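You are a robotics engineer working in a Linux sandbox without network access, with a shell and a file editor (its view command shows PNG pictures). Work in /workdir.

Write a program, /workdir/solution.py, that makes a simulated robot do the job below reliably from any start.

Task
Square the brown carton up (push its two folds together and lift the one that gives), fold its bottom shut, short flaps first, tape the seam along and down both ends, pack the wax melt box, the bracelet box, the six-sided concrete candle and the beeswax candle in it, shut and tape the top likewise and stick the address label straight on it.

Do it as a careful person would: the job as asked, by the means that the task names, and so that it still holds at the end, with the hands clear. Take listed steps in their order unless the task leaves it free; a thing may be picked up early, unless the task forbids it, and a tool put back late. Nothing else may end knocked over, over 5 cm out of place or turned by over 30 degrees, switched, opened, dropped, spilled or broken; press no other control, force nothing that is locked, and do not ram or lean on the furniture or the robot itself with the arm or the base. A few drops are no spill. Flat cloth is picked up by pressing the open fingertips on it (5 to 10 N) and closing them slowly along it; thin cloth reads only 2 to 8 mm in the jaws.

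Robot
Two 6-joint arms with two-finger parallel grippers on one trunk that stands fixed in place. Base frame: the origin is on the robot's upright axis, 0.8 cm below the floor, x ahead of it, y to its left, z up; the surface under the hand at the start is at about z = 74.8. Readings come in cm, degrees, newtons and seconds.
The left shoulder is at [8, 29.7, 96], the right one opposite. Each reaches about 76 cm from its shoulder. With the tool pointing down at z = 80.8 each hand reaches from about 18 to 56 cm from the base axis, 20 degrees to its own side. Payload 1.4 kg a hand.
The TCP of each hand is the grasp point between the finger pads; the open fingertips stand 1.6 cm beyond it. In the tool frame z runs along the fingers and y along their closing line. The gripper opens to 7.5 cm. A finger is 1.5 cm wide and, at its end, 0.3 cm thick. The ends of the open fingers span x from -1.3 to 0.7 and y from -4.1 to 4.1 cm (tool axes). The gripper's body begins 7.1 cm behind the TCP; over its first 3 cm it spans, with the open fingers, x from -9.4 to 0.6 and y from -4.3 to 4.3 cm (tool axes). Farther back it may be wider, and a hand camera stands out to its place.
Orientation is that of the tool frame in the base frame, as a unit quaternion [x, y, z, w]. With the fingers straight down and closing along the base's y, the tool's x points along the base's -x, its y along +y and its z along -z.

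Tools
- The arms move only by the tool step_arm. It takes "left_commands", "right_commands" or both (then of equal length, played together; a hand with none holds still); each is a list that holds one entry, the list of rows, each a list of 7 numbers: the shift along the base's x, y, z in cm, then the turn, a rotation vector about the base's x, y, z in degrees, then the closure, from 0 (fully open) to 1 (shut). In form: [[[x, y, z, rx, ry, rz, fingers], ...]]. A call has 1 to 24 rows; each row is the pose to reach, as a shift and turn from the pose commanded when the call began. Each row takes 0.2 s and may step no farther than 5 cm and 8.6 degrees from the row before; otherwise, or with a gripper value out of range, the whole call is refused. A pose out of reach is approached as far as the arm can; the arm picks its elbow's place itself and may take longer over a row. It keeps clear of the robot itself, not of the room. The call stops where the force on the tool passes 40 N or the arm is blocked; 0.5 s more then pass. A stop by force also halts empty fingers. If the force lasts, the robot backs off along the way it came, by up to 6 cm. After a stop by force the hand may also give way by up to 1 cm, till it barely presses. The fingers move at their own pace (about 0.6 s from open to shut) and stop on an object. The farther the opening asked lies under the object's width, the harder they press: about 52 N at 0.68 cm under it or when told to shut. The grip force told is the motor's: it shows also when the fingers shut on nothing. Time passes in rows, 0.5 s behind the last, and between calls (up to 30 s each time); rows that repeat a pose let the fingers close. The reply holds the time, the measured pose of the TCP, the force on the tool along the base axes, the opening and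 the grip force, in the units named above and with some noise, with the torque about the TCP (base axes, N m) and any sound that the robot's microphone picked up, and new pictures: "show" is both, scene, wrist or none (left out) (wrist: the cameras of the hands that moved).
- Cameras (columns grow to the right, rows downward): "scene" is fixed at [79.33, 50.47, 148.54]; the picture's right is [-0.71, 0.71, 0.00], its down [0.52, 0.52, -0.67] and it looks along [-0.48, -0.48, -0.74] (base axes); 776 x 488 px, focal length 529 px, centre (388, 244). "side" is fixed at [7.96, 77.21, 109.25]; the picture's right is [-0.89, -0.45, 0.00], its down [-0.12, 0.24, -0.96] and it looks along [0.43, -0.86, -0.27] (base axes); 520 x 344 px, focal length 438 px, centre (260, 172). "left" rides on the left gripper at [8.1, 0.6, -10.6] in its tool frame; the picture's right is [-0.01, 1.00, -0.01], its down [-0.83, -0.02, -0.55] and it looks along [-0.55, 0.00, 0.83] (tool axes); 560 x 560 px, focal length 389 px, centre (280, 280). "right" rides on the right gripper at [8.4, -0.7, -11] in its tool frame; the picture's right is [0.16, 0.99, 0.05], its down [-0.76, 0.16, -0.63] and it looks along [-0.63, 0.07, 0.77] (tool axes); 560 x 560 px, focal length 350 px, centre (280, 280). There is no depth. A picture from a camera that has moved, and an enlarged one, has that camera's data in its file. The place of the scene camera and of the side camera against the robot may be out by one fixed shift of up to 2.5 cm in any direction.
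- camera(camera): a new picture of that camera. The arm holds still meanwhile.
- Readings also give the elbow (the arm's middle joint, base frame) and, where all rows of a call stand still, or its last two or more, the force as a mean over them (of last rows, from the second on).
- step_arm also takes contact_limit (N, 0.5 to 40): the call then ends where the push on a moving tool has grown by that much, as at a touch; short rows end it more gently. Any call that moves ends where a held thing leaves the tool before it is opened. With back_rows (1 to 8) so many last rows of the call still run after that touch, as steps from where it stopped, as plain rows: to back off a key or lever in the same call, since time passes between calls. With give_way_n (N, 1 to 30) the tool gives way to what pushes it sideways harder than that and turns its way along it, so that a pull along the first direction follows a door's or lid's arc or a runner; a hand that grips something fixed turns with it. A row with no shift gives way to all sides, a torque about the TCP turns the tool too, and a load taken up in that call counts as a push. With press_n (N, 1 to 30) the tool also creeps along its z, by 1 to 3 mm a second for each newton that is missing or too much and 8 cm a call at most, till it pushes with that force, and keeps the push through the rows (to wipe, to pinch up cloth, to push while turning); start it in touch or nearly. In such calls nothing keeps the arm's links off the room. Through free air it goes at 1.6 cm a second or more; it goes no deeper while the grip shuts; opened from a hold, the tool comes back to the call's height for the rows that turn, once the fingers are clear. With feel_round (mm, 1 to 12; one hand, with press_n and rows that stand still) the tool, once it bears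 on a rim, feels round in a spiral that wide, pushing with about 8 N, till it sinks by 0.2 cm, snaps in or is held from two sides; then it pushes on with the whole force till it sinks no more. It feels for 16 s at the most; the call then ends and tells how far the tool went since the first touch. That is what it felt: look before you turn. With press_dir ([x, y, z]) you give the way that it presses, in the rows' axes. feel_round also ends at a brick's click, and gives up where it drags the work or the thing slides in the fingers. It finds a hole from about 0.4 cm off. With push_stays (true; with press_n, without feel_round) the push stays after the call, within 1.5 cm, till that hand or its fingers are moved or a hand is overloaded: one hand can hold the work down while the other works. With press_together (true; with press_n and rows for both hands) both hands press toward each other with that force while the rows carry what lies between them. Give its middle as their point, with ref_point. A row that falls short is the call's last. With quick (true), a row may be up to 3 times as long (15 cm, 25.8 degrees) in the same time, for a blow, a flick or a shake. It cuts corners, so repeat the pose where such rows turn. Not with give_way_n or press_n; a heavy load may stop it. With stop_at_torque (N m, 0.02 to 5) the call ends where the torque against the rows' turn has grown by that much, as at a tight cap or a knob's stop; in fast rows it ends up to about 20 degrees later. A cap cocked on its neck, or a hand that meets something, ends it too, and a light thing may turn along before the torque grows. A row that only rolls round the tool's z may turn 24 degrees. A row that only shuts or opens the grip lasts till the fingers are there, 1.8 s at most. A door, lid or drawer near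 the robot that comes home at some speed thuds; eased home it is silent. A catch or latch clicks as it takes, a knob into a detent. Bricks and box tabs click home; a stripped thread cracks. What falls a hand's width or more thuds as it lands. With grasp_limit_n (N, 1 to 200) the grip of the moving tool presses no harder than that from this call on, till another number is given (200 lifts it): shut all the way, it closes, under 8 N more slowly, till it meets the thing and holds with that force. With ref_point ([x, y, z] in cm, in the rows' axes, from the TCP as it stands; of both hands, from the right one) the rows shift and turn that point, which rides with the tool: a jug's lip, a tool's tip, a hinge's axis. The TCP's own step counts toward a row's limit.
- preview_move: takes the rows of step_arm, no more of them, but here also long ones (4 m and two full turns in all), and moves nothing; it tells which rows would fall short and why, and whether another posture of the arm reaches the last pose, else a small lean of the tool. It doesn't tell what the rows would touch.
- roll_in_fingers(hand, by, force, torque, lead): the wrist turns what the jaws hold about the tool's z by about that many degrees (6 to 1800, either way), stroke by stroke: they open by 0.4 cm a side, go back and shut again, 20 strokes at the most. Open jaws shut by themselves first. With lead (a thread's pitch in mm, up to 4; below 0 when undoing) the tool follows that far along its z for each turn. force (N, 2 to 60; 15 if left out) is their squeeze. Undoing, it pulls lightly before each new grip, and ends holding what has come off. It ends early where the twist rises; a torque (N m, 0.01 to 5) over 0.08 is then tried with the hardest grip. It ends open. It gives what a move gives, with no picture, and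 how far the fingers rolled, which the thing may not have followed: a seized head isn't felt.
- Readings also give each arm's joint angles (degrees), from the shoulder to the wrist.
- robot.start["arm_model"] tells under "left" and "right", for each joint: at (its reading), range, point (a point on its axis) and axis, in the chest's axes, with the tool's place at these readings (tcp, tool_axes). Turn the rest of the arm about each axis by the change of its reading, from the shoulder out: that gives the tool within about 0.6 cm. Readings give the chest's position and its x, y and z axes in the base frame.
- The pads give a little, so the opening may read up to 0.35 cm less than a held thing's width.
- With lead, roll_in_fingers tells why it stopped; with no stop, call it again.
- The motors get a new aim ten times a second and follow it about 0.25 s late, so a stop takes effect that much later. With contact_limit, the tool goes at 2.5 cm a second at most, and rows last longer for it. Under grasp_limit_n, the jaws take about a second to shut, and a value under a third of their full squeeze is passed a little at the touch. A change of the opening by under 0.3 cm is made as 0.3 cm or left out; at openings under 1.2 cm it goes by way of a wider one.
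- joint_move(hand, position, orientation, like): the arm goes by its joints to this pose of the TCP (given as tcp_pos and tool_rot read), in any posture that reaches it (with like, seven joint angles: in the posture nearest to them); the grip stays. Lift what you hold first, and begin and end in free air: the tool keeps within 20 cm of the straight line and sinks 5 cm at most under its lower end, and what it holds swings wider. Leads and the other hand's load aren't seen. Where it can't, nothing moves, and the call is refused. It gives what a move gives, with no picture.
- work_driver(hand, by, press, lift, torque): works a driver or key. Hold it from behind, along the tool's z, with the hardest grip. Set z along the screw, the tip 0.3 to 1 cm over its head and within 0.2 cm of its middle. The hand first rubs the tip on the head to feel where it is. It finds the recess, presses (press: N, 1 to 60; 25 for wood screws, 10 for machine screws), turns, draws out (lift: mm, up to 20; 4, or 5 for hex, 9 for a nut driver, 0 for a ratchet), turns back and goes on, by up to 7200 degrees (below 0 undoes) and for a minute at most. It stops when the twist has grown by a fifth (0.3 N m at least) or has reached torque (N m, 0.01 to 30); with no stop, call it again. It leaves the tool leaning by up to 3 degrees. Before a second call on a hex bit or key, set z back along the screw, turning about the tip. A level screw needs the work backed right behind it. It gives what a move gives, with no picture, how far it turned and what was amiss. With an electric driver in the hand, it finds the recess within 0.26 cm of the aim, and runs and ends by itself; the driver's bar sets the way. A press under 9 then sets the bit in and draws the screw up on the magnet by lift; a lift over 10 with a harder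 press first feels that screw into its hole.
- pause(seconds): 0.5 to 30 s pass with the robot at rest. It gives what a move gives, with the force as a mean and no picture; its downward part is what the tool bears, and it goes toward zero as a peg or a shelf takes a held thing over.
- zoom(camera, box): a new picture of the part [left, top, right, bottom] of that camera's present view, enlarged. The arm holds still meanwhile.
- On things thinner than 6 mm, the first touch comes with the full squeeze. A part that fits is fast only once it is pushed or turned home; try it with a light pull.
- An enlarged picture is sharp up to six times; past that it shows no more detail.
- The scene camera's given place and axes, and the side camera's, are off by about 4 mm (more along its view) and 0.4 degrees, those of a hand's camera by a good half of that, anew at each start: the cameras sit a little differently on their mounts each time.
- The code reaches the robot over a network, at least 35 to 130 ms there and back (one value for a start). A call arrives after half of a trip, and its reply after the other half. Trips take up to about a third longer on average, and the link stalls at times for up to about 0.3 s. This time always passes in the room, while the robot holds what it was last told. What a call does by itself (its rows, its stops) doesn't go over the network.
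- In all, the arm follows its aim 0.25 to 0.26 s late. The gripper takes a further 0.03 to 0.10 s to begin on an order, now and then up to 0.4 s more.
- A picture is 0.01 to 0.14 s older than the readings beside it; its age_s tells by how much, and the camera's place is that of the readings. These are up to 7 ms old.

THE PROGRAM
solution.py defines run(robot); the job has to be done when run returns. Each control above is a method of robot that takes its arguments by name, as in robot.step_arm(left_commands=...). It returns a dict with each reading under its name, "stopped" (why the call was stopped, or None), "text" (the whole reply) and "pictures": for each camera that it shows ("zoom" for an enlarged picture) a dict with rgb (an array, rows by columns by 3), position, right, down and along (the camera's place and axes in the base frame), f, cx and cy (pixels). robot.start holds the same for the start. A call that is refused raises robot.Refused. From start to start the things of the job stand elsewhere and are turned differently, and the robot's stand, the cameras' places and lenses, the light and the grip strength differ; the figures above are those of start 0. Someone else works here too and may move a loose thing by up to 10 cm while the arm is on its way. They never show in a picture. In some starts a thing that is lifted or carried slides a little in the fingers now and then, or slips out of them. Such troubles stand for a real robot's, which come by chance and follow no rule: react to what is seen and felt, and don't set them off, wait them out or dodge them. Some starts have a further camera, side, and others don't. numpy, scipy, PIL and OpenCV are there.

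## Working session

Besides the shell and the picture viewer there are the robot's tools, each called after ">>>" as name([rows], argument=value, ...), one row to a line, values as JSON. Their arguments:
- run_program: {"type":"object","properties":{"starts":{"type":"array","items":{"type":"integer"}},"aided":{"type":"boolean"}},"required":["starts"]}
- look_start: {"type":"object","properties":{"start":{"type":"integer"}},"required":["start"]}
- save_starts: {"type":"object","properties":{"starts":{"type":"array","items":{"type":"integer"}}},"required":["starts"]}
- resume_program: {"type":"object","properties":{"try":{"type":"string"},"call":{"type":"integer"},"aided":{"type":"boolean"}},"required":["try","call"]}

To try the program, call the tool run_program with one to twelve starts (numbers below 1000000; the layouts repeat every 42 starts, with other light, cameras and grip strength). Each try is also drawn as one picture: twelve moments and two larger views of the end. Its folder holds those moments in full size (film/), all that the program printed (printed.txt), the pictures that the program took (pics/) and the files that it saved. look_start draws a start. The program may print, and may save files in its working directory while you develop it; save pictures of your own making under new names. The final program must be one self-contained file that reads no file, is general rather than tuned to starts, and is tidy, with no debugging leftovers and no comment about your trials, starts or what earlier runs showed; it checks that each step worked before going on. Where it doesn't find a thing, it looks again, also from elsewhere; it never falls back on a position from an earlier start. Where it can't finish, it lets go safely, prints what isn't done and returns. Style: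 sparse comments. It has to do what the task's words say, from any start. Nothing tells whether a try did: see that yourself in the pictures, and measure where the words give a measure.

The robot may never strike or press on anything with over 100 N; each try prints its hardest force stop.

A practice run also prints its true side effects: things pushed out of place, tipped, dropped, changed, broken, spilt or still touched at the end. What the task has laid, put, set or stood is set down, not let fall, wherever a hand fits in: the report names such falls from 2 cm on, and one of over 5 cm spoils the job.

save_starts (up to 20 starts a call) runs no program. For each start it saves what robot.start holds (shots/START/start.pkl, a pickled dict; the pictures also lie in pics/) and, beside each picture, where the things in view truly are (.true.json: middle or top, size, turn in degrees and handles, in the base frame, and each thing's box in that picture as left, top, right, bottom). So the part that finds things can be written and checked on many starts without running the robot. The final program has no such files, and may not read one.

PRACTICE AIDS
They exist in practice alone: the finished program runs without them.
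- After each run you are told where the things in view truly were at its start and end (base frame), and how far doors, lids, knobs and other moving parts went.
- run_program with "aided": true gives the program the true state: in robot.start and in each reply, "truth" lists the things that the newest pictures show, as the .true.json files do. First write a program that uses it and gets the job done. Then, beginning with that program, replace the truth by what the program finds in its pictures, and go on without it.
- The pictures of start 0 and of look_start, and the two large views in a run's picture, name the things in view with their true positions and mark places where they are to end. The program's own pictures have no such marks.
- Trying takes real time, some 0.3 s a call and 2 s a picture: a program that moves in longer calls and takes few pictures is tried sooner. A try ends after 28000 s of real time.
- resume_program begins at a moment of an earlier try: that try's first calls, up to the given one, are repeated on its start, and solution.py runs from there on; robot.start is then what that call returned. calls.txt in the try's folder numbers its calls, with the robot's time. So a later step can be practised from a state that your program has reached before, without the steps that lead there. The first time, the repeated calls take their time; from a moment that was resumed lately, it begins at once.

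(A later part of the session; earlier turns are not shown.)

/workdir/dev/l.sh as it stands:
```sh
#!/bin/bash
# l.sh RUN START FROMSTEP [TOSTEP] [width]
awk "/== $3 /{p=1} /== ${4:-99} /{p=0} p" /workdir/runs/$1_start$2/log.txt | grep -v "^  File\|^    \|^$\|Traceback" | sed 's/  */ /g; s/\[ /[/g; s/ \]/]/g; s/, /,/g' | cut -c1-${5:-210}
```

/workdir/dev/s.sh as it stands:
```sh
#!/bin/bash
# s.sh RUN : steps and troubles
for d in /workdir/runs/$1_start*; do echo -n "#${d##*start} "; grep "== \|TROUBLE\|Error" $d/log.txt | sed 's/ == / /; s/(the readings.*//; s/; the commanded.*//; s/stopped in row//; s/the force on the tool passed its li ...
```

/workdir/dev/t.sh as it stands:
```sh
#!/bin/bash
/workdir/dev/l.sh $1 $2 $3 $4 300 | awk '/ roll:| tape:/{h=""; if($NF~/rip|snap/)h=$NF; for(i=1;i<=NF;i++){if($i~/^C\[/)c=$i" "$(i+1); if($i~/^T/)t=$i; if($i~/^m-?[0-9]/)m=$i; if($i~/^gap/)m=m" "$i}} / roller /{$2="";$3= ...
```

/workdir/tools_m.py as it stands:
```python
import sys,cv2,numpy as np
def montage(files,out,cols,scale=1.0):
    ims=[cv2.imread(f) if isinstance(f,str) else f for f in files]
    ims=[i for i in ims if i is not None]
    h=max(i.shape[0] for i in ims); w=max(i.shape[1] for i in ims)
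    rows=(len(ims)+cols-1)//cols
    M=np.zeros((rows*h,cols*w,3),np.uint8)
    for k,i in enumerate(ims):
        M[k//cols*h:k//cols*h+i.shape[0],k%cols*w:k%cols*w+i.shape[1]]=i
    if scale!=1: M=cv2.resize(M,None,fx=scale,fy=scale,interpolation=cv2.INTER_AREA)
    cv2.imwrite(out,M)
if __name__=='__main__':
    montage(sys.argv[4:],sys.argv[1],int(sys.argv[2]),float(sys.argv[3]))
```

```bash
cd /workdir; dev/s.sh 068
```

```text
#12 0:0@0s 1:41@77s 2:56@100s 3:102@204s 4:114@235s 5:131@271s 6:171@361s 7:221@458s 8:241@506s [257 538s !!TROUBLE right hand out of reach, approached as far as the arm can: row 16 (row 16: the arm would meet the other arm; short by 1.0 cm and 6.0 degrees)] [259 541s !!TROUBLE right hand out of reach, approached as far as the arm can: row 2 (row 2: the arm would meet the other arm; short by 0.8 cm and 0.0 degrees)] [269 557s !!TROUBLE right hand out of reach, approached as far as the arm can: row 7 (row 7: the arm would meet the other arm; short by 1.2 cm and 4.0 degrees)] 
#16 0:0@0s 1:41@74s 2:92@157s 3:148@278s 4:159@305s 5:176@341s 6:215@430s 7:265@522s 8:285@570s [301 602s !!TROUBLE right hand out of reach, approached as far as the arm can: row 11 (row 11: the arm would meet the other arm; short by 0.9 cm and 8.0 degrees)] [302 604s !!TROUBLE left hand out of reach, approached as far as the arm can: row 7 (row 7: the arm would meet the other arm; short by 1.5 cm and 0.0 degrees)] [303 605s !!TROUBLE left hand out of reach, approached as far as the arm can: row 2 (row 2: the arm would meet the other arm; short by 1.5 cm and 0.0 degrees)] 
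#4 0:0@0s 1:42@75s 2:81@138s 3:166@319s 4:178@348s 5:195@385s 6:235@474s 7:285@573s 8:305@623s [321 654s !!TROUBLE right hand out of reach, approached as far as the arm can: row 14 (row 14: the arm would meet the other arm; short by 0.5 cm and 2.0 degrees)] 9:341@689s 10:425@840s 11:442@878s [462 923s !!TROUBLE right hand out of reach, approached as far as the arm can: row 10 (row 10: the arm would meet the other arm; short by 0.7 cm and 0.0 degrees)] [463 924s !!TROUBLE left hand out of reach, approached as far as the arm can: row 1 (row 1: the arm would meet the other arm; short by 0.9 cm and 2.0 degrees)] [492 981s !!TROUBLE right hand out of reach, approached as far as the arm can: row 10 (row 10: the arm would meet the other arm; short by 0.8 cm and 0.0 degrees)] 
#9 0:0@0s 1:41@81s 2:80@145s 3:125@250s 4:137@280s 5:154@319s 6:193@409s 7:242@501s 8:261@550s 9:287@604s 10:370@758s 11:387@798s [407 845s !!TROUBLE right hand out of reach, approached as far as the arm can: row 10 (row 10: the arm would meet the other arm; short by 0.8 cm and 0.0 degrees)] [435 902s !!TROUBLE right hand out of reach, approached as far as the arm can: row 10 (row 10: the arm would meet the other arm; short by 0.8 cm and 0.0 degrees)] [463 962s !!TROUBLE right hand out of reach, approached as far as the arm can: row 10 (row 10: the arm would meet the other arm; short by 0.7 cm and 0.0 degrees)] 
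```

View /workdir/runs/068_start9/film.png

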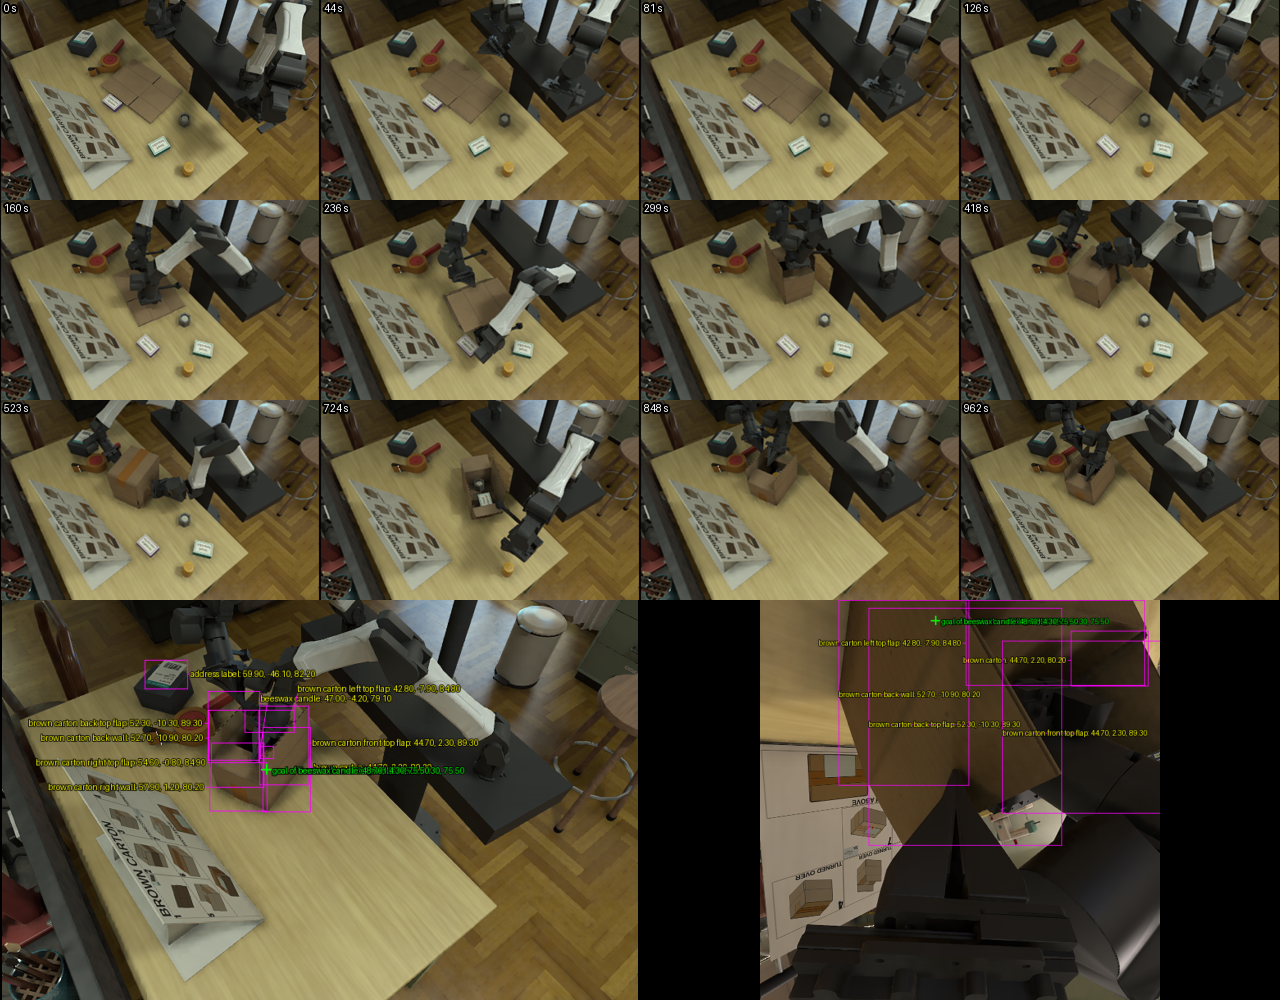

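```bash
cd /workdir; dev/t.sh 068 9 6 7 | cut -c1-190; for s in 4 12 16; do echo; dev/t.sh 068 $s 6 7 | grep "snap\|inhand" | cut -c1-190; done
```

```text
203 426s inhand tape gun 0.46 [0.1 -0.1 -0.2 -0.1 0.6 0.1] ERR[-0. -0.1 0.4] -31
204   [14.9 -0.4 3.3] 36 true [14.8 -0.3 2.7] 36 -1 89 f [-1 1 0] [0. 0.2 0.] m25 C[43.1,5.4,87.6] y-148 T-,-0,-,0 
205   [14.5 0.4 -0.9] 44 true [14.3 0.2 -1.5] 45 -8 90 f [1 0 -1] [0. -0. 0.] m27 C[43.1,5.4,87.6] y-148 T-,-0,-,0 
206   [14. 0.1 -2.3] 51 true [13.7 -0.1 -2.8] 52 -9 90 f [0 1 -2] [0. -0. 0.] m26 C[43.1,5.4,87.6] y-148 T-,-0,-,0 
208   [12. 0.3 -2.9] 57 true [12.2 0. -3.1] 56 -9 90 f [-5 1 -2] [-0.3 -0.2 0.] m23 C[43.1,5.4,87.6] y-148 T-,-0,-,1 
209   [11.9 0. -1.1] 56 true [12. 0.1 -1.4] 56 -9 89 f [-6 1 -2] [-0.4 -0.2 0.] m18 C[43.1,5.4,87.6] y-148 T-,-0,-,1 rip
210   [11.1 0.5 0.7] 53 true [11.2 0.4 0.4] 52 -4 91 f [-4 1 -2] [-0.4 -0.6 0.] m21 gap2.8 C[43.1,5.4,87.6] y-148 T-,-0,-,1 rip
211   [10.9 -0.4 0.8] 50 true [11.1 -0.3 0.4] 49 -3 90 f [-5 0 0] [-0.4 -0.3 0.] m21 gap2.6 C[43.1,5.4,87.6] y-148 T-,-0,-,1 
212   [8.4 0.9 1.] 48 true [8.7 0.4 0.9] 47 3 92 f [-4 -1 -4] [-0.4 -0.9 0.] m21 gap0.4 C[43.1,5.4,87.6] y-148 T-,-0,-,1 rip
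213   [7.1 0.7 0.9] 47 true [7.5 0.7 1.] 46 5 94 f [-7 -4 -4] [-0.4 -1.3 0.] m23 gap0.2 C[43.2,5.3,87.6] y-148 T-,-0,-,2 
214   [6.6 -0.3 1.2] 45 true [7.5 0.7 1.6] 42 6 95 f [-12 -5 -1] [-0.4 -1. 0.3] m23 gap0.8 C[43.2,5.1,87.6] y-148 T-,-0,-,3 
215   [6.9 -0.8 1.6] 44 true [7.7 0.2 1.8] 41 4 94 f [-7 -3 -2] [-0.4 -0.5 0.6] m27 gap1.2 C[43.2,5.1,87.6] y-148 T-,-0,-,3 
218   [0.3 0.4 0.8] 46 true [0.9 0.8 0.9] 44 6 94 f [-4 -2 -5] [-0.4 -0.8 -0.1] m26 gap2.2 C[43.1,5.4,87.6] y-148 T-,-0,2,- rip,rip
219   [-3.2 0.4 0.6] 41 true [-2.6 0.9 0.9] 39 7 94 f [-5 -2 -5] [-0.4 -1. -0.2] m26 gap2.5 C[43.1,5.4,87.6] y-148 T-,-0,2,- rip
220   [-6.5 0. 0.5] 34 true [-5.9 0.6 0.9] 32 6 94 f [-6 -3 -4] [-0.4 -1. -0.3] m22 C[43.1,5.4,87.6] y-148 T-,-0,2,- rip,rip
221   [-9.7 -0.6 0.5] 28 true [-9.1 -0.2 0.8] 26 4 93 f [-5 -2 -5] [-0.4 -0.7 -0.3] m18 C[43.1,5.4,87.6] y-148 T-,-0,2,- rip
222   [-9.6 -0.4 0.6] 27 true [-9.1 0. 0.8] 25 4 92 f [3 2 -8] [-0.4 -0.5 -0.2] m17 C[43.1,5.4,87.6] y-148 T-,-0,2,- 
224   [-10.6 -0.4 0.7] 25 true [-10.1 0.4 1.] 23 3 91 f [-5 -1 -3] [-0.4 -0.2 -0.2] m14 C[43.3,5.1,87.6] y-148 T-,-0,-1,- 
225   [-13.2 -0. -0.7] 28 true [-12.9 0.5 -1.1] 27 3 91 f [-4 -2 2] [-0.4 -0.2 -0.2] m11 C[43.3,5.1,87.6] y-148 T-,-0,-2,- 
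226   [-12.7 -0.4 -1.2] 26 true [-12.6 0.5 -1.7] 26 3 89 f [-1 0 2] [-0.4 0. -0.2] m9 C[43.3,5.1,87.6] y-148 T-,-0,-2,- 
227   [-12.2 -0.3 -1.4] 25 true [-12.2 0.6 -2.2] 26 3 89 f [7 2 -1] [-0.4 0.2 -0.2] m7 C[43.4,5.0,87.6] y-148 T-,-0,-2,- rip
228   [-12.2 -0.2 -3.2] 25 true [-12.2 0.5 -3.9] 26 2 89 f [9 2 -2] [-0.4 0.3 -0.2] m7 C[43.4,5.0,87.6] y-148 T-,-0,-2,- 
229   [-12.3 -0.3 -5.9] 25 true [-12.3 0.5 -6.7] 26 2 89 f [11 4 -5] [-0.4 0.4 -0.2] m8 C[43.4,5.0,87.6] y-148 T-,-0,-2,- rip
230   [-11.7 -0.3 -5.4] 40 true [-12.4 1. -6.5] 41 1 90 f [9 2 -4] [-0.4 0.6 -0.2] m17 C[43.5,4.9,87.6] y-147 T-,-0,-3,- 
231   [-11.4 -0.3 -5.4] 49 true [-12.4 1.1 -6.5] 52 1 90 f [7 2 -3] [-0.4 0.8 -0.2] m23 C[43.6,4.8,87.6] y-147 T-,-0,-3,- snap
232   [-11.7 0.6 -4.9] 57 true [-12.8 1.8 -5.7] 59 3 91 f [7 2 -6] [-0.4 0.4 -0.2] m25 C[43.7,4.8,87.6] y-147 T-,-0,-4,- 
233   [-16. -0.3 -5.7] 52 true [-16.6 1.2 -6.5] 53 1 90 f [-1 1 2] [-0.4 0.6 -0.2] m14 C[43.7,4.8,87.6] y-147 T-,-0,-4,- 
238 495s inhand tape gun 0.57 [-0.1 0. -0.2 -0.4 1.3 -0.1] ERR[-0.7 -0.3 -0.] -15

246 499s inhand tape gun 0.44 [0.1 -0.2 0.2 -0.1 -0.6 -0.4] ERR[-0.5 0.2 0.4] -30
274   [-11.4 -0.1 -5.4] 49 true [-12.4 0.6 -6.3] 51 -2 88 f [9 3 -5] [-0.3 0.7 -0.4] m21 C[45.0,5.0,86.2] y-147 T-,-,-2,- snap
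281 567s inhand tape gun 0.57 [0.2 0.2 -0.1 -0.3 2. 0.4] ERR[-0.2 -0. 0.3] -15

182 383s inhand tape gun 0.42 [0.2 -0.2 -0.1 -0.1 0.2 -1.9] ERR[0.6 -0.4 -0.4] -31
210   [-11.3 -0.2 -5.6] 49 true [-12.4 2.2 -5.9] 50 -2 90 f [7 2 -3] [-0.6 0.8 -0.6] m22 C[43.5,4.8,86.9] y-144 T-,-,-6,- snap
217 452s inhand tape gun 0.56 [-0.2 0.3 0.4 -0.8 -1.8 2.1] ERR[-0.1 -0.5 0.6] -16

226 450s inhand tape gun 0.54 [0. -0.1 -0. -0.2 -0.7 0.1] ERR[-1. -0.2 0.3] -31
254   [-11.3 -0.5 -5.5] 49 true [-12.6 1.4 -6.1] 51 -2 88 f [8 3 -4] [-0.6 0.9 -0.4] m22 C[45.7,4.7,87.3] y-145 T-,-,-5,- snap
261 516s inhand tape gun 0.6 [0.4 0.1 -0.1 -0.8 2.1 -0.1] ERR[-1.6 -0.1 0.4] -31
```

```bash
cd /workdir; dev/l.sh 068 9 7 9 230 | grep -v "look:\|stand_by" ; cat dev/vlib.py | head -80 | grep "^def"
```

```text
242 501s == 7 turn_over
247 507s watch 0.51 [47.3 -1.2 74.7 33. 89.4 89.6 115.4 88.3 109.3 0.] ERR[-0.2 0.1 -0.1] 0 C[43.4,5.2,87.6] y-147 t90 w90/90 B98,99,91,91 T-,-0,-0,-
247 507s side 0.2675295091857133 -8.0 14.0 204.0 [8. 11. 14. 14. 10. 10. 11. 10. 9. 9. 9. 9. 7.]
247 507s side 0.7653028686092116 -24.0 20.0 288.0 [8. 16. 15. 15. 18. 26. 15. 22. 27. 27. 27. 27. 23.]
248 514s turn_over:1705 L[39. 7. 84.1] F[0 0 5] w0.00 m8 C[43.4,5.2,87.6] y-147 t90 w90/- B98,99,91,91 T1,-0,-0,- 
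249 520s turn_over:1705 R[51.6 -12.3 84.2] F[-11 2 2] w0.00 m8 C[43.4,5.2,87.6] y-147 t90 w-/90 B-,99,91,91 T-,-0,-0,1 
250 523s turn_over:1707 L[41. 3.9 83.4] F[-7 7 0] w0.00 m11 R[49.4 -9.2 82.6] F[9 -7 -2] w0.00 m13 C[43.5,5.3,87.6] y-148 t90 w-/90 B97,99,91,91 T-,-0,-0,1 
251 527s turn_over:1707 L[39.7 7.3 83.3] F[-1 5 0] w0.00 m9 R[41.5 -8.3 83.] F[6 -8 -4] w0.00 m18 C[42.7,7.5,87.6] y-176 t90 w-/90 B97,98,91,91 T-,-0,-0,1 
252 531s turn_over:1707 L[39.4 7.4 93.2] F[-1 5 -5] w0.00 m9 R[41.9 -8.3 93.4] F[1 -8 -5] w0.00 m24 C[41.1,7.7,89.0] y5 t93 w-/90 B97,98,91,91 T-,-0,-0,1 
253 536s turn_over:1707 L[42.9 8. 88.9] F[-8 4 1] w0.00 m8 R[45.1 -7.7 88.9] F[-6 -7 2] w0.00 m15 C[43.5,8.1,84.7] y6 t91 w-/90 B97,98,91,91 T-,-0,-0,1 
254 538s turn_over:1707 L[44.1 8.2 83.8] F[-6 6 4] w0.00 m8 R[46.6 -7.4 83.8] F[-3 -7 3] w0.00 m24 C[42.5,7.9,80.2] y8 t90 w-/90 B96,97,91,91 T-,-0,-0,1 
255 541s turn_over:1707 L[43.5 11.7 84.4] F[-2 -2 -2] w0.00 m7 R[47.5 -10.8 84.4] F[0 1 -5] w0.00 m23 C[42.6,7.9,80.2] y8 t90 w-/90 B96,97,91,91 T-,-0,-0,1 
260 547s watch 0.6 [43.6 0.1 74.7 7.8 90.2 -0.9 1.7 1.1 0.3 90.] ERR[-0.1 -0.2 0.2] -0 C[42.6,7.9,80.2] y8 t90 w90/90 B96,-,91,- T1,-0,-0,1
261 550s == 8 open_top
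261 550s site [39. 11. 74.71 75.] flaw 0.3 cost 1.5 [40. 22. 40. 13. 13. 40. 7.] [42. 10. 51. 39. 29.]
263 556s carry:1532 R[42.8 -7.5 95.5] F[0 0 2] w4.98 m29 C[42.6,7.9,80.2] y8 t90 w90/90 B96,-,-,91 T1,-0,-0,1 
264 558s carry:1533 R[45.5 -7.4 89.6] F[0 1 3] w4.98 m44 C[42.6,7.9,80.2] y8 t90 w90/90 B96,-,-,91 T1,-0,-0,1 
265 561s take:1056 R[45.6 -7.3 89.5] F[-2 0 3] w0.28 m44 C[42.5,8.1,80.2] y8 t90 w90/90 B96,-,-,91 T1,-0,-0,1 
267 567s carry:1536 R[46.8 10. 89.7] F[-5 -5 -1] w0.28 m39 C[32.1,13.4,80.2] y74 t90 w90/90 B96,-,-,91 T1,-0,-0,2 
268 568s carry:1538 R[46.8 10.1 89.8] F[5 3 2] w0.28 m41 C[32.1,13.4,80.2] y74 t90 w90/90 B96,-,-,91 T1,-0,-0,2 
269 569s release:1067 R[46.8 10. 89.7] F[3 2 2] w3.98 m41 C[32.1,13.3,80.2] y74 t90 w90/90 B96,-,-,91 T1,-0,-0,2 
270 570s carry:1540 R[46. 7.6 95.3] F[0 0 -3] w3.98 m38 C[32.1,13.3,80.2] y74 t90 w90/90 B96,-,-,91 T1,-0,-0,2 
275 574s watch 0.61 [39.4 11.2 74.7 73.8 90.2 0.1 0.8 1.8 0.7 90.] ERR[-0. -0. 0.2] -0 C[32.1,13.3,80.2] y74 t90 w90/90 B96,96,-,- T1,-0,-0,2
276 578s open_top:1761 L[39.1 17.9 94.4] F[-3 2 -2] w0.00 m15 C[32.1,13.3,80.2] y74 t90 w90/90 B-,96,91,- T1,-0,-0,2 
277 581s open_top:1761 R[35.8 5.5 94.5] F[-2 -4 -1] w0.00 m7 gap0.5 C[32.1,13.3,80.2] y74 t90 w90/90 B96,96,-,- T1,-0,-0,2 
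279 589s open_top:1762 L[41.4 25.9 83.9] F[1 2 6] w0.00 m36 R[33.5 -1.8 84.] F[-3 -3 6] w0.00 m21 C[32.1,13.3,80.2] y74 t90 w90/- B96,96,91,- T-118,-108,-0,2 
281 598s open_top:1764 L[41.6 24.6 94.5] F[0 0 -3] w0.00 m27 R[33.9 -1.2 94.6] F[-2 -4 -3] w0.00 m17 C[32.2,13.3,80.2] y74 t90 w90/90 B95,96,-,- T-70,-64,-0,2 
286 601s watch 0.62 [39.4 11.2 74.7 73.8 90.4 0. -69.1 2. -63.6 90.] ERR[-0.2 -0. 0.2] -0 C[32.2,13.3,80.2] y74 t90 w90/90 B95,-,91,- T-70,-64,-0,2
def log(*a): print(DEV['n'],*a)
def bright(rgb):
def draw(v,shapes,tag='',screens=()):
def crop(v,shape,size=380,pad=12,tag=''):
def true_flat(T):
def records(d):
def pic_files(d):
def fake_job(**k):
def job_at(d,step):
def views_at(d,step,calls):
```

```bash
cd /workdir; for s in 9 4; do dev/l.sh 068 $s 9 10 170 | grep -v "look:\|stand_by\| pick:\|take:\|release:\|settle:" | sed 's/ w[-0-9]*\/[-0-9]* B.*T/ T/'; done
```

```text
287 604s == 9 pack
290 611s see wax melt box 0.77 [57.62 30.29 74.71 104.48 0. 0. 1.01] ERR[-0.3 -0.2 -0.1] -1 k0.99
290 611s pack wax melt box [5.44 0. 0.7 180.] flaw 0.6 pick 0.0 [40. 40. 36. 28.] [0.74 0.88 0.88 1.66] -5.0 0.0 0.0 6.0
292 615s see wax melt box 0.77 [57.71 30.27 74.71 104.5 0. 0. 1.01] ERR[-0.2 -0.2 -0.1] -1 k0.99
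292 615s see wax melt box 0.8 [57.67 30.29 74.71 104.51 0. 0. 1.01] ERR[-0.2 -0.2 -0.1] -0 k0.99
298 636s pack_one:1824 L[40.8 16.9 88.5] F[-1 1 1] w5.29 m9 C[32.2,13.3,80.2] y74 t90 T-,-64,-0,2 
299 636s watch 0.54 [39.2 11.1 74.7 73.8 90.5 0.4 -70.1 1.8 -64.1 90.] ERR[-0.4 -0.1 0.2] -0 C[32.2,13.3,80.2] y74 t90 T-,-64,-0,2
300 636s inhand wax melt box 0.74 [0.2 -0. -0.3 0. -1. 0.] ERR[-0.3 -0.1 -0.2] 15 k0.99
301 636s refine 0.43949709513435004 [-0.08 0.13 0. -0.02 -0.14 1.3 0. 0.38 -5.28 0.] ERR[-0.4 0. 0.2] -0
302 638s pack_one:1835 L[40.4 17. 87.7] F[8 -2 -1] w5.29 m30 C[32.2,13.3,80.2] y74 t90 T-,-64,-0,2 
304 644s pack_one:1837 L[40.7 16.9 77.7] F[0 1 3] w5.29 m41 C[32.2,13.3,80.2] y74 t90 T-,-64,-0,2 
306 647s pack_one:1840 L[40.9 16.8 87.8] F[0 1 -3] w6.30 m29 C[32.2,13.3,80.2] y74 t90 T-,-64,-0,2 
309 649s see wax melt box 0.8 [40.64 16.07 75.41 253.9 0. 0. 1.01] ERR[-0.3 -0.4 -0.5] -0 k0.99
309 649s packed [5.06 -0.08 0.7 180.13] [5.44 0. 0.7 180.]
311 652s see bracelet box 0.76 [37.92 43.82 74.71 135.02 0. 0. 1.] ERR[-0.3 0. -0.1] 0 k0.98
311 652s pack bracelet box [5.36 -0.08 3.37 0.] flaw 0.0 pick 0.0 [35. 31. 23. 15.] [1.17 1.36 1.78 2.81] 5.0 0.0 0.0 0.0
313 654s see bracelet box 0.82 [37.84 43.86 74.71 135.11 0. 0. 1.] ERR[-0.4 0.1 -0.1] 0 k0.98
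313 654s see bracelet box 0.82 [37.87 43.84 74.71 135.07 0. 0. 1.] ERR[-0.3 0. -0.1] 0 k0.98
317 666s pack_one:1824 L[40.7 16.7 88.7] F[0 0 2] w5.60 m10 C[32.2,13.3,80.2] y74 t90 T-,-64,-0,2 
318 666s watch 0.53 [39.2 11.1 74.7 73.8 90.4 0.5 -71.6 2. -64.2 90.] ERR[-0.4 -0.1 0.2] -0 C[32.2,13.3,80.2] y74 t90 T-,-64,-0,2
319 666s inhand bracelet box 0.81 [0. -0. -0.2 0. -0.7 -0.] ERR[-0.3 -0.2 -0.1] 16 k0.98
320 666s refine 0.4568552325144617 [0.05 0.15 0. 0.53 -0.49 0.78 0. 0.21 -4.49 0.] ERR[-0.3 0. 0.2] 0
321 668s pack_one:1835 L[40.7 16.6 87.9] F[0 0 2] w5.60 m22 C[32.2,13.3,80.2] y74 t90 T-,-64,-0,2 
322 672s pack_one:1837 L[40.7 16.6 80.2] F[0 1 3] w5.60 m36 C[32.2,13.3,80.2] y74 t90 T-,-64,-0,2 
324 675s pack_one:1840 L[40.9 16.5 87.5] F[2 0 -4] w6.61 m22 C[32.2,13.3,80.2] y74 t90 T-,-64,-0,2 
327 677s see bracelet box 0.7 [40.7 16.31 78.08 73.78 0. 0. 1.] ERR[-0.2 -0.2 -0.5] -0 k0.98
327 677s packed [5.29 -0.01 3.37 -0.56] [5.36 -0.08 3.37 0.]
329 680s see concrete candle 0.65 [28.66 30.63 74.71 68.03 0. 0. 1.] ERR[-0.3 0. -0.] 0 k1.00
329 680s pack concrete candle [-6.92 0. 0.7 -10.] flaw 0.2 pick 0.0 [16. 16. 16. 16.] [1.09 1.01 1.02 2.09] 0.0 0.0 0.0 -6.0
332 687s see concrete candle 0.7 [28.77 30.68 74.71 67.91 0. 0. 1.] ERR[-0.2 0.1 -0.] -0 k1.00
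332 687s see concrete candle 0.71 [28.74 30.67 74.71 67.9 0. 0. 1.] ERR[-0.3 0.1 -0.] -0 k1.00
337 706s pack_one:1824 L[37. 4.4 89.7] F[-4 3 -2] w5.01 m11 C[32.2,13.3,80.2] y74 t90 T-70,-,-0,2 
338 706s watch 0.58 [39.2 11. 74.7 73.8 90.6 0.6 -68.1 1.8 -64.6 90.] ERR[-0.4 -0.2 0.2] -0 C[32.2,13.3,80.2] y74 t90 T-70,-,-0,2
339 706s inhand concrete candle 0.62 [0.2 -0. -0.2 0.2 1. -0.1] ERR[-0.2 -0.2 0.] -3 k1.00
340 706s refine 0.4782845758624306 [0.18 0.16 0. 0.4 -1.03 0.16 -2.45 0.45 0. 0.] ERR[-0.2 0.1 0.2] 0
341 708s pack_one:1835 L[36.6 4.4 88.7] F[7 -3 -2] w5.01 m15 C[32.2,13.3,80.2] y74 t90 T-70,-,-0,2 
344 715s pack_one:1837 L[36.9 4.4 78.5] F[-1 1 2] w5.01 m15 C[32.2,13.3,80.2] y74 t90 T-70,-,-0,2 
346 718s pack_one:1840 L[37.3 4.1 88.7] F[0 0 -3] w6.02 m15 C[32.2,13.3,80.2] y74 t90 T-70,-,-0,2 
349 721s see concrete candle 0.67 [37.31 4.67 75.41 64.69 0. 0. 1.] ERR[-0.2 -0.2 -0.2] -0 k1.00
349 721s packed [-6.85 0.21 0.7 -9.47] [-6.92 0. 0.7 -10.]
351 724s see beeswax candle 0.64 [49.13 48.1 74.71 0. 0. 0. 0.98] ERR[-0.2 -0. -0.1] 12 k0.98
351 724s pack beeswax candle [-1.8 0.9 0.7 190.] flaw 0.0 pick 0.0 [38. 31. 22. 14.] [1.36 1.49 2.06 3.13] 5.0 0.0 0.0 0.0
353 728s see beeswax candle 0.63 [49.15 48.06 74.71 0. 0. 0. 0.98] ERR[-0.2 -0. -0.1] 12 k0.98
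353 728s see beeswax candle 0.67 [49.13 48.07 74.71 0. 0. 0. 0.98] ERR[-0.2 -0. -0.1] 12 k0.98
358 743s pack_one:1824 L[38. 10.1 92.] F[1 0 1] w4.06 m9 C[32.2,13.3,80.2] y74 t90 T-70,-64,-0,2 
359 743s watch 0.55 [39.2 11. 74.7 73.9 90.4 0.8 -68. 1.5 -64.5 90.] ERR[-0.4 -0.2 0.2] -0 C[32.2,13.3,80.2] y74 t90 T-70,-64,-0,2
360 743s inhand beeswax candle 0.48 [-0. -0. -0.2 0.2 -0.9 0.1] ERR[-0.1 0. -0.2] -11 k0.98
361 743s refine 0.5638095238095239 [0.1 0.02 0. 0.14 -0.01 -0. -1.95 0.73 0. 0.] ERR[-0.3 -0.2 0.2] 0
362 745s pack_one:1835 L[37.8 9.9 91.1] F[-4 4 -2] w4.06 m15 C[32.2,13.3,80.2] y74 t90 T-70,-64,-0,2 
364 751s pack_one:1837 L[37.9 9.8 80.7] F[-1 1 2] w4.06 m37 C[32.2,13.3,80.2] y74 t90 T-,-,-0,2 
366 755s pack_one:1840 L[38.1 9.7 90.7] F[1 0 -3] w5.18 m15 C[32.2,13.3,80.2] y74 t90 T-70,-64,-0,2 
369 757s see beeswax candle 0.55 [38.26 11.08 75.41 264.02 0. 0. 0.98] ERR[-0. 0.6 -0.2] 14 k0.98
369 757s packed [-0.25 1.01 0.7 190.] [-1.8 0.9 0.7 190.]
341 689s == 9 pack
344 695s see wax melt box 0.74 [55.9 37.81 73.45 269.56 0. 0. 0.99] ERR[-0.1 0. 0.1] -0 k0.97
344 695s pack wax melt box [5.52 0. 0.7 180.] flaw 0.3 pick 0.0 [35. 35. 35. 29.] [0.88 0.96 1.01 1.93] 0.0 0.9420844088105444 0.0 6.0
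346 699s see wax melt box 0.73 [55.84 37.74 73.45 269.92 0. 0. 0.99] ERR[-0.2 -0.1 0.1] -0 k0.97
346 699s see wax melt box 0.76 [55.87 37.77 73.45 269.9 0. 0. 0.99] ERR[-0.1 -0. 0.1] -0 k0.97
351 713s pack_one:1824 L[44. 14.7 87.] F[1 0 2] w5.23 m9 C[35.8,12.7,78.8] y69 t90 T-,-64,0,0 
352 713s watch 0.57 [42.5 10. 73.5 69.2 89.6 -0.9 -64.3 1.7 -64.7 90.] ERR[-0.4 0.1 0.3] 0 C[35.8,12.7,78.8] y69 t90 T-,-64,0,0
353 713s inhand wax melt box 0.75 [0.1 0. -0.1 -0. -1.5 -0.] ERR[-0.5 -0.1 -0.1] 20 k0.97
354 713s refine 0.4688019275506813 [0.06 -0.04 0. -0.04 0.05 2.82 0. 0.22 -0.49 0.] ERR[-0.4 0. 0.3] 0
355 715s pack_one:1835 L[43.8 14.7 86.1] F[7 -4 -1] w5.23 m31 C[35.8,12.7,78.8] y69 t90 T-,-64,0,0 
358 722s pack_one:1837 L[44.2 14.7 76.2] F[0 0 2] w5.23 m36 C[35.8,12.7,78.8] y69 t90 T-,-64,0,0 
360 726s pack_one:1840 L[44.4 14.7 86.3] F[0 0 -3] w6.24 m30 C[35.8,12.7,78.8] y69 t90 T-,-64,0,0 
363 727s see wax melt box 0.76 [44.46 15.16 74.15 249.3 0. 0. 0.99] ERR[-0.2 0.1 -0.2] -1 k0.97
363 727s packed [5.53 0.09 0.7 180.09] [5.52 0. 0.7 180.]
365 730s see bracelet box 0.72 [40.62 40.09 73.45 81.24 0. 0. 0.99] ERR[-0.3 0.4 0.1] 0 k0.97
365 730s pack bracelet box [5.83 0.09 3.32 180.] flaw 0.0 pick 0.0 [31. 30. 22. 14.] [1.16 1.42 1.82 2.84] 5.0 0.0 0.0 0.0
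367 736s see bracelet box 0.74 [40.83 40.1 73.45 81.16 0. 0. 0.99] ERR[-0.1 0.4 0.1] 0 k0.97
367 736s see bracelet box 0.75 [40.75 40.11 73.45 81.16 0. 0. 0.99] ERR[-0.2 0.4 0.1] 0 k0.97
372 754s pack_one:1824 L[44.5 15.7 87.4] F[-2 0 1] w5.52 m16 C[35.8,12.7,78.8] y69 t90 T-,-64,0,0 
373 754s watch 0.57 [42.5 10. 73.5 69.2 89.6 -0.7 -64.8 2.1 -64.7 90.] ERR[-0.5 0.1 0.3] 0 C[35.8,12.7,78.8] y69 t90 T-,-64,0,0
374 754s inhand bracelet box 0.77 [-0.2 0. -0.1 -0. -0.9 0.] ERR[-0.3 0.1 0.] 21 k0.97
375 754s refine 0.3868516761543327 [-0.03 0.19 0. -2.1 2.03 2.64 0. -1.05 -0.77 0.] ERR[-0.5 0.3 0.3] -2
376 756s pack_one:1835 L[44.6 15.7 86.5] F[0 1 2] w5.52 m22 C[35.8,12.7,78.8] y69 t90 T-,-64,0,0 
377 760s pack_one:1837 L[44.5 15.6 78.7] F[0 0 2] w5.52 m30 C[35.8,12.7,78.8] y69 t90 T-,-64,0,0 
379 763s pack_one:1840 L[44.7 15.5 86.1] F[1 0 -3] w6.53 m22 C[35.8,12.7,78.8] y69 t90 T-,-64,0,0 
382 765s see bracelet box 0.76 [44.52 15.56 76.77 246.89 0. 0. 0.99] ERR[-0.3 0.1 -0.2] -0 k0.97
382 765s packed [5.73 0.19 3.32 179.75] [5.83 0.09 3.32 180.]
384 768s see concrete candle 0.65 [35.59 27.52 73.45 23.87 0. 0. 1.05] ERR[-0.3 0.3 0.1] -1 k0.98
384 768s pack concrete candle [-6.78 -0.5 0.7 -60.] flaw 0.1 pick 0.7 [15. 15. 15. 15.] [1.17 1.14 1.1 2.25] -5.0 0.0 0.0 -6.0
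387 775s see concrete candle 0.76 [35.67 27.51 73.45 24.7 0. 0. 1.05] ERR[-0.2 0.3 0.1] -0 k0.98
387 775s see concrete candle 0.74 [35.63 27.51 73.45 24.52 0. 0. 1.05] ERR[-0.3 0.3 0.1] -0 k0.98
391 787s pack_one:1824 L[39.9 3.7 88.4] F[-2 1 1] w5.30 m4 C[35.8,12.7,78.8] y69 t90 T-66,-,0,0 
392 787s watch 0.6 [42.5 10. 73.5 69.3 89.5 -1. -64.3 1.8 -64.8 90.] ERR[-0.4 0.1 0.3] 0 C[35.8,12.7,78.8] y69 t90 T-66,-,0,0
393 787s inhand concrete candle 0.61 [-0.2 0. -0.1 -0. 0.5 0.] ERR[-0.4 0.1 0.1] -7 k0.98
394 787s refine 0.45671452166179644 [0.19 -0.02 0. -0.45 0.2 1.9 -5.82 0.46 0. 0.] ERR[-0.2 0.1 0.3] -0
395 789s pack_one:1835 L[39.8 3.6 87.4] F[8 -3 -1] w5.30 m13 C[35.8,12.7,78.8] y69 t90 T-66,-,0,0 
399 797s pack_one:1837 L[40.6 3.4 77.7] F[-1 0 1] w5.30 m13 C[35.8,12.7,78.8] y69 t90 T-66,-,0,0 
401 800s pack_one:1840 L[40.9 3.2 87.9] F[-1 0 -4] w6.19 m13 C[35.8,12.7,78.8] y69 t90 T-66,-,0,0 
404 803s see concrete candle 0.72 [40.91 3.26 74.15 11.78 0. 0. 1.05] ERR[-0.3 -0. -0.1] -0 k0.98
404 803s packed [-6.9 -0.75 0.7 -57.06] [-6.78 -0.5 0.7 -60.]
406 806s see beeswax candle 0.56 [33.95 49.93 73.45 45. 0. 0. 1.02] ERR[-0.1 0.5 -0.1] -8 k0.96
406 806s pack beeswax candle [-1.6 0.9 0.7 180.] flaw 0.0 pick 0.0 [34. 27. 19. 11.] [1.34 1.34 2.04 3.11] 0.0 0.0 0.0 0.0
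408 810s see beeswax candle 0.57 [33.88 49.81 73.45 45. 0. 0. 1.02] ERR[-0.1 0.4 -0.1] -8 k0.96
408 810s see beeswax candle 0.61 [33.91 49.85 73.45 45. 0. 0. 1.02] ERR[-0.1 0.4 -0.1] -8 k0.96
413 826s pack_one:1824 L[41.5 9.1 90.9] F[-4 3 -1] w4.37 m11 C[35.8,12.7,78.8] y69 t90 T-66,-64,0,0 
414 826s watch 0.59 [42.5 10.1 73.5 69.4 89.4 -1. -64.6 2. -64.7 90.] ERR[-0.5 0.1 0.3] 0 C[35.8,12.7,78.8] y69 t90 T-66,-64,0,0
415 826s inhand beeswax candle 0.55 [-0.2 0. 0.2 0.1 -1. 0.] ERR[-0.3 0.1 0.1] 12 k0.96
416 826s refine 0.5420328131252502 [0.06 -0.21 0. -0.53 0.9 2.32 0. -0.58 0. 0.] ERR[-0.4 -0.1 0.3] -0
417 828s pack_one:1835 L[41. 8.7 89.7] F[1 0 2] w4.37 m13 C[35.8,12.7,78.8] y69 t90 T-66,-64,0,0 
419 834s pack_one:1837 L[41.1 8.7 79.2] F[0 2 2] w4.37 m34 C[35.8,12.7,78.8] y69 t90 T-,-,0,0 
421 837s pack_one:1840 L[41.2 8.6 89.2] F[1 -1 -4] w5.28 m14 C[35.8,12.7,78.8] y69 t90 T-66,-64,0,0 
424 839s see beeswax candle 0.53 [41.38 9.5 74.15 248.85 0. 0. 1.02] ERR[-0.2 0.3 0.] -8 k0.96
424 839s packed [-0.75 0.98 0.7 180.] [-1.6 0.9 0.7 180.]
```

```bash
cd /workdir; for s in 4 9 12 16; do echo "#$s"; grep -h "gap-\|gap0\.\|gap1\.\|STOP" runs/068_start$s/log.txt | grep -v " roll:" | sed 's/hand out of reach, approached as far as the arm can//; s/the arm would meet the other arm//; s/ F\[[^]]*\]//g; s/ C\[.*//; s/  */ /g' | cut -c1-150; done; grep -n "def hand_balls" -B3 -A22 src/a_geo.py
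```

```text
#4
230 466s fold_left_flap:1587 L[48. -3.7 91.3] w0.00 m25 gap1.8
259 520s tape:1666 L[47.9 -3.2 93. ] w0.00 m29 gap-0.0
321 654s open_top:1761 !!STOP right : row 14 (row 14: ; short by 0.5 cm and 2.0 degrees) R[36.9 6.1 98.1] w0.00 m4 gap2.0
323 659s back_off:1913 R[37.7 7.3 98.3] w0.00 m-4 gap1.7
331 667s open_top:1761 R[38.5 4.7 93.3] w0.00 m4 gap0.8
462 923s fold_right_flap:1572 !!STOP right : row 10 (row 10: ; short by 0.7 cm and 0.0 degrees) R[ 48.7 -12.2 89.4] w0.00 m37 gap1.7
463 924s back_off:1913 !!STOP left : row 1 (row 1: ; short by 0.9 cm and 2.0 degrees) L[52.8 0.8 84.3] w0.00 m14 gap1.7
492 981s fold_right_flap:1572 !!STOP right : row 10 (row 10: ; short by 0.8 cm and 0.0 degrees) R[ 48.3 -12.7 89.4] w0.00 m37 gap1.7
#9
188 401s fold_left_flap:1587 L[46.9 -4.4 92.6] w0.00 m25 gap1.0
216 448s tape:1666 L[45.4 -4.9 93.8] w0.00 m28 gap0.6
277 581s open_top:1761 R[35.8 5.5 94.5] w0.00 m7 gap0.5
407 845s fold_right_flap:1572 !!STOP right : row 10 (row 10: ; short by 0.8 cm and 0.0 degrees) R[ 48.1 -12.4 90.7] w0.00 m37 gap1.7
435 902s fold_right_flap:1572 !!STOP right : row 10 (row 10: ; short by 0.8 cm and 0.0 degrees) R[ 48.3 -12.7 90.8] w0.00 m38 gap1.7
463 962s fold_right_flap:1572 !!STOP right : row 10 (row 10: ; short by 0.7 cm and 0.0 degrees) R[ 48.3 -12.6 90.8] w0.00 m38 gap1.8
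#12
166 354s fold_left_flap:1587 L[47. -4.4 91.8] w0.00 m24 gap1.2
195 405s tape:1666 L[45.7 -4.8 93. ] w0.00 m28 gap0.2
257 538s open_top:1761 !!STOP right : row 16 (row 16: ; short by 1.0 cm and 6.0 degrees) R[35.8 6.7 95.3] w0.00 m-2 gap1.9
258 540s back_off:1913 L[ 41.3 19. 103.4] w0.00 m5 gap1.8
259 541s back_off:1913 !!STOP right : row 2 (row 2: ; short by 0.8 cm and 0.0 degrees) R[36.1 6.9 95.1] w0.00 m-4 gap1.4
268 555s open_top:1761 L[41.9 18.9 93.6] w0.00 m11 gap0.2
269 557s open_top:1761 !!STOP right : row 7 (row 7: ; short by 1.2 cm and 4.0 degrees) R[36.1 8.8 96.3] w0.00 m-3 gap2.6
#16
210 422s fold_left_flap:1587 L[47.2 -3.9 92.5] w0.00 m25 gap1.7
239 471s tape:1666 L[45.9 -4.4 93.5] w0.00 m29 gap0.6
301 602s open_top:1761 !!STOP right : row 11 (row 11: ; short by 0.9 cm and 8.0 degrees) R[37.5 3.3 95. ] w0.00 m4 gap1.4
302 604s back_off:1913 !!STOP left : row 7 (row 7: ; short by 1.5 cm and 0.0 degrees) L[ 42.6 15.8 101.4] w0.00 m3 gap1.7
303 605s back_off:1913 !!STOP left : row 2 (row 2: ; short by 1.5 cm and 0.0 degrees) L[ 42.5 15.9 101.4] w0.00 m-4 gap1.7
134-    return wrist + 4.4 * x + 16.63 * z, np.stack([x, y, z], -1), (wrist + 4.5 * up, knuckle, elbow, root)
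135-
136-
137:def hand_balls(opening):
138-    """Spheres (x, y, z, radius) in the tool frame that cover the fingers, body and camera."""
139-    balls = [(x, side * (opening / 2 + r), z, r)
140-             for side in (-1, 1)
141-             for z, back, r in ((1.3, -1.1, .25), (0, -2.1, .5), (-1.5, -3, .75), (-3, -4.4, 1), (-4.6, -7, 1.15))
142-             for x in np.linspace(back, .6 - r, 2 + int(-back / 2))]
143-    balls += [(x, y, -6.7, 1.5) for x in (-8.4, -5.9, -3.4, -.9)
144-              for y in np.linspace(-1, 1, 4) * max(2.7, opening / 2 + 1.2)]
145-    balls += [(-4.4, 0, z, 2.9) for z in (-10, -13, -16, -19)]
146-    balls += [(x, 0, -12, .6) for x in (0, 2, 4, 6)] + [(8.5, 0, -11.5, 1.9)]
147-    return vec(balls)
```

```bash
cd /workdir; dev/l.sh 068 9 10 99 200 | grep -v "look:\|stand_by" | sed 's/ w[-0-9]*\/[-0-9]* B.*T/ T/' | head -32
```

```text
370 758s == 10 fold_top_short_flaps
375 764s watch 0.59 [39.4 11.2 74.7 74. 90.2 0.9 -70.5 2. -63.7 90.] ERR[-0.2 -0. 0.2] -0 C[32.2,13.3,80.2] y74 t90 T-70,-64,-0,2
376 769s bend_short_flaps:1506 L[42.8 31.1 85.] F[0 0 2] w0.00 m11 C[32.2,13.3,80.2] y74 t90 T-70,-64,-0,2 
377 771s bend_short_flaps:1506 R[31.7 -7.6 83.6] F[-3 -3 1] w0.00 m7 C[32.2,13.3,80.2] y74 t90 T-70,-64,-0,2 
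379 780s bend_short_flaps:1509 L[38.5 17.4 84.7] F[-2 -3 5] w0.00 m24 R[35.8 6.1 84.6] F[0 0 6] w0.00 m14 C[32.4,13.9,80.2] y74 t90 T104,95,-0,2 
381 792s bend_short_flaps:1512 L[39.8 19. 92.4] F[2 -1 -3] w0.00 m30 R[35.4 4.6 92.3] F[0 0 -4] w0.00 m45 C[32.4,13.9,80.2] y74 t90 T56,52,-0,1 
386 795s watch 0.6 [39.8 11.7 74.7 74. 90.6 0.2 57.3 1.7 52.6 90.] ERR[0. -0.2 0.2] -0 C[32.4,13.9,80.2] y74 t90 T56,52,-0,1
387 798s == 11 fold_long_flaps
387 798s site [49. -5. 74.71 30.] flaw 0.0 cost 0.4 [33. 12. 43.] [57. 42. 25. 30. 29. 12. 11. 10. 24.]
389 804s carry:1532 R[46.2 8. 95.4] F[-8 -7 -2] w5.01 m30 C[32.4,13.9,80.2] y74 t90 T56,52,-0,1 
390 806s carry:1533 R[47.2 10.5 89.6] F[1 -1 3] w5.01 m37 C[32.4,13.9,80.2] y74 t90 T56,52,-0,1 
391 809s take:1056 R[47.2 10.4 89.3] F[4 2 4] w0.28 m37 C[32.4,13.8,80.2] y74 t90 T56,52,-0,2 
393 815s carry:1536 R[53. -10.7 89.1] F[5 4 3] w0.28 m36 C[44.0,2.4,80.2] y33 t90 T56,52,-0,0 
394 816s carry:1538 R[53. -10.5 89.1] F[-3 -1 0] w0.28 m56 C[44.0,2.4,80.2] y33 t90 T56,52,-0,0 
395 817s release:1067 R[52.9 -10.6 89.1] F[2 1 2] w3.98 m56 C[44.0,2.4,80.2] y33 t90 T56,52,-0,0 
396 818s carry:1540 R[50.9 -11.8 94.9] F[0 1 -4] w3.98 m58 C[44.0,2.4,80.2] y33 t90 T56,52,-0,0 
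401 824s watch 0.58 [48.1 -4.3 74.7 32.8 89.9 -0.6 57. 0.4 52.5 90.] ERR[-0.1 -0.2 0.2] -0 C[44.0,2.4,80.2] y33 t90 T56,52,-0,0
404 835s fold_right_flap:1566 L[52.5 0.4 95.4] F[3 -3 2] w0.00 m14 C[44.0,2.4,80.2] y33 t90 T56,52,-0,0 
405 840s fold_right_flap:1567 L[52.2 0.7 85.4] F[-1 2 7] w0.00 m14 C[44.0,2.4,80.2] y33 t90 T94,92,-0,0 
406 843s fold_right_flap:1571 R[50.3 -16.4 91.4] F[-10 1 -1] w0.00 m25 C[44.0,2.4,80.2] y33 t90 T94,92,-0,0 
407 845s fold_right_flap:1572 !!STOP right hand out of reach,approached as far as the arm can: row 10 (row 10: the arm would meet the other arm; short by 0.8 cm and 0.0 degrees) R[48.1 -12.4 90.7] F[9
407 845s !!TROUBLE right hand out of reach,approached as far as the arm can: row 10 (row 10: the arm would meet the other arm; short by 0.8 cm and 0.0 degrees)
408 848s back_off:1913 L[50.8 -0. 94.6] F[1 1 -3] w0.00 m14 C[43.7,3.1,80.2] y31 t90 T56,61,-0,5 
409 850s back_off:1913 R[47. -13.7 99.9] F[-2 1 -3] w0.00 m21 gap2.5 C[43.6,3.3,80.2] y30 t90 T56,52,-0,2 
415 855s watch 0.59 [47.3 -3.4 74.7 29.9 90.1 -0.4 57.4 1.4 52.5 90.] ERR[-0.1 -0.1 0.2] -0 C[43.6,3.3,80.2] y30 t90 T56,52,-0,2
415 855s site [49. -5. 74.71 30.] flaw 0.0 cost 0.4 [33. 12. 43.] [57. 42. 25. 30. 29. 12. 11. 10. 24.]
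418 865s carry:1532 R[49.4 -10.8 95.2] F[7 2 2] w4.98 m21 C[43.6,3.3,80.2] y30 t90 T56,52,-0,2 
419 866s carry:1533 R[51.8 -9.6 89.4] F[-1 -2 3] w4.98 m53 C[43.6,3.3,80.2] y30 t90 T56,52,-0,2 
420 870s take:1056 R[51.9 -9.6 89.4] F[-6 -4 0] w0.28 m53 C[43.6,3.4,80.2] y30 t90 T56,52,-0,2 
421 873s carry:1536 R[53.3 -10.9 89.4] F[-1 1 2] w0.28 m54 C[44.6,2.3,80.2] y31 t90 T56,52,-0,0 
422 874s carry:1538 R[53.3 -10.8 89.5] F[0 1 0] w0.28 m57 C[44.6,2.3,80.2] y31 t90 T56,52,-0,0 
423 875s release:1067 R[53.3 -10.9 89.5] F[-5 0 -2] w3.98 m57 C[44.6,2.2,80.2] y31 t90 T56,52,-0,0 
```

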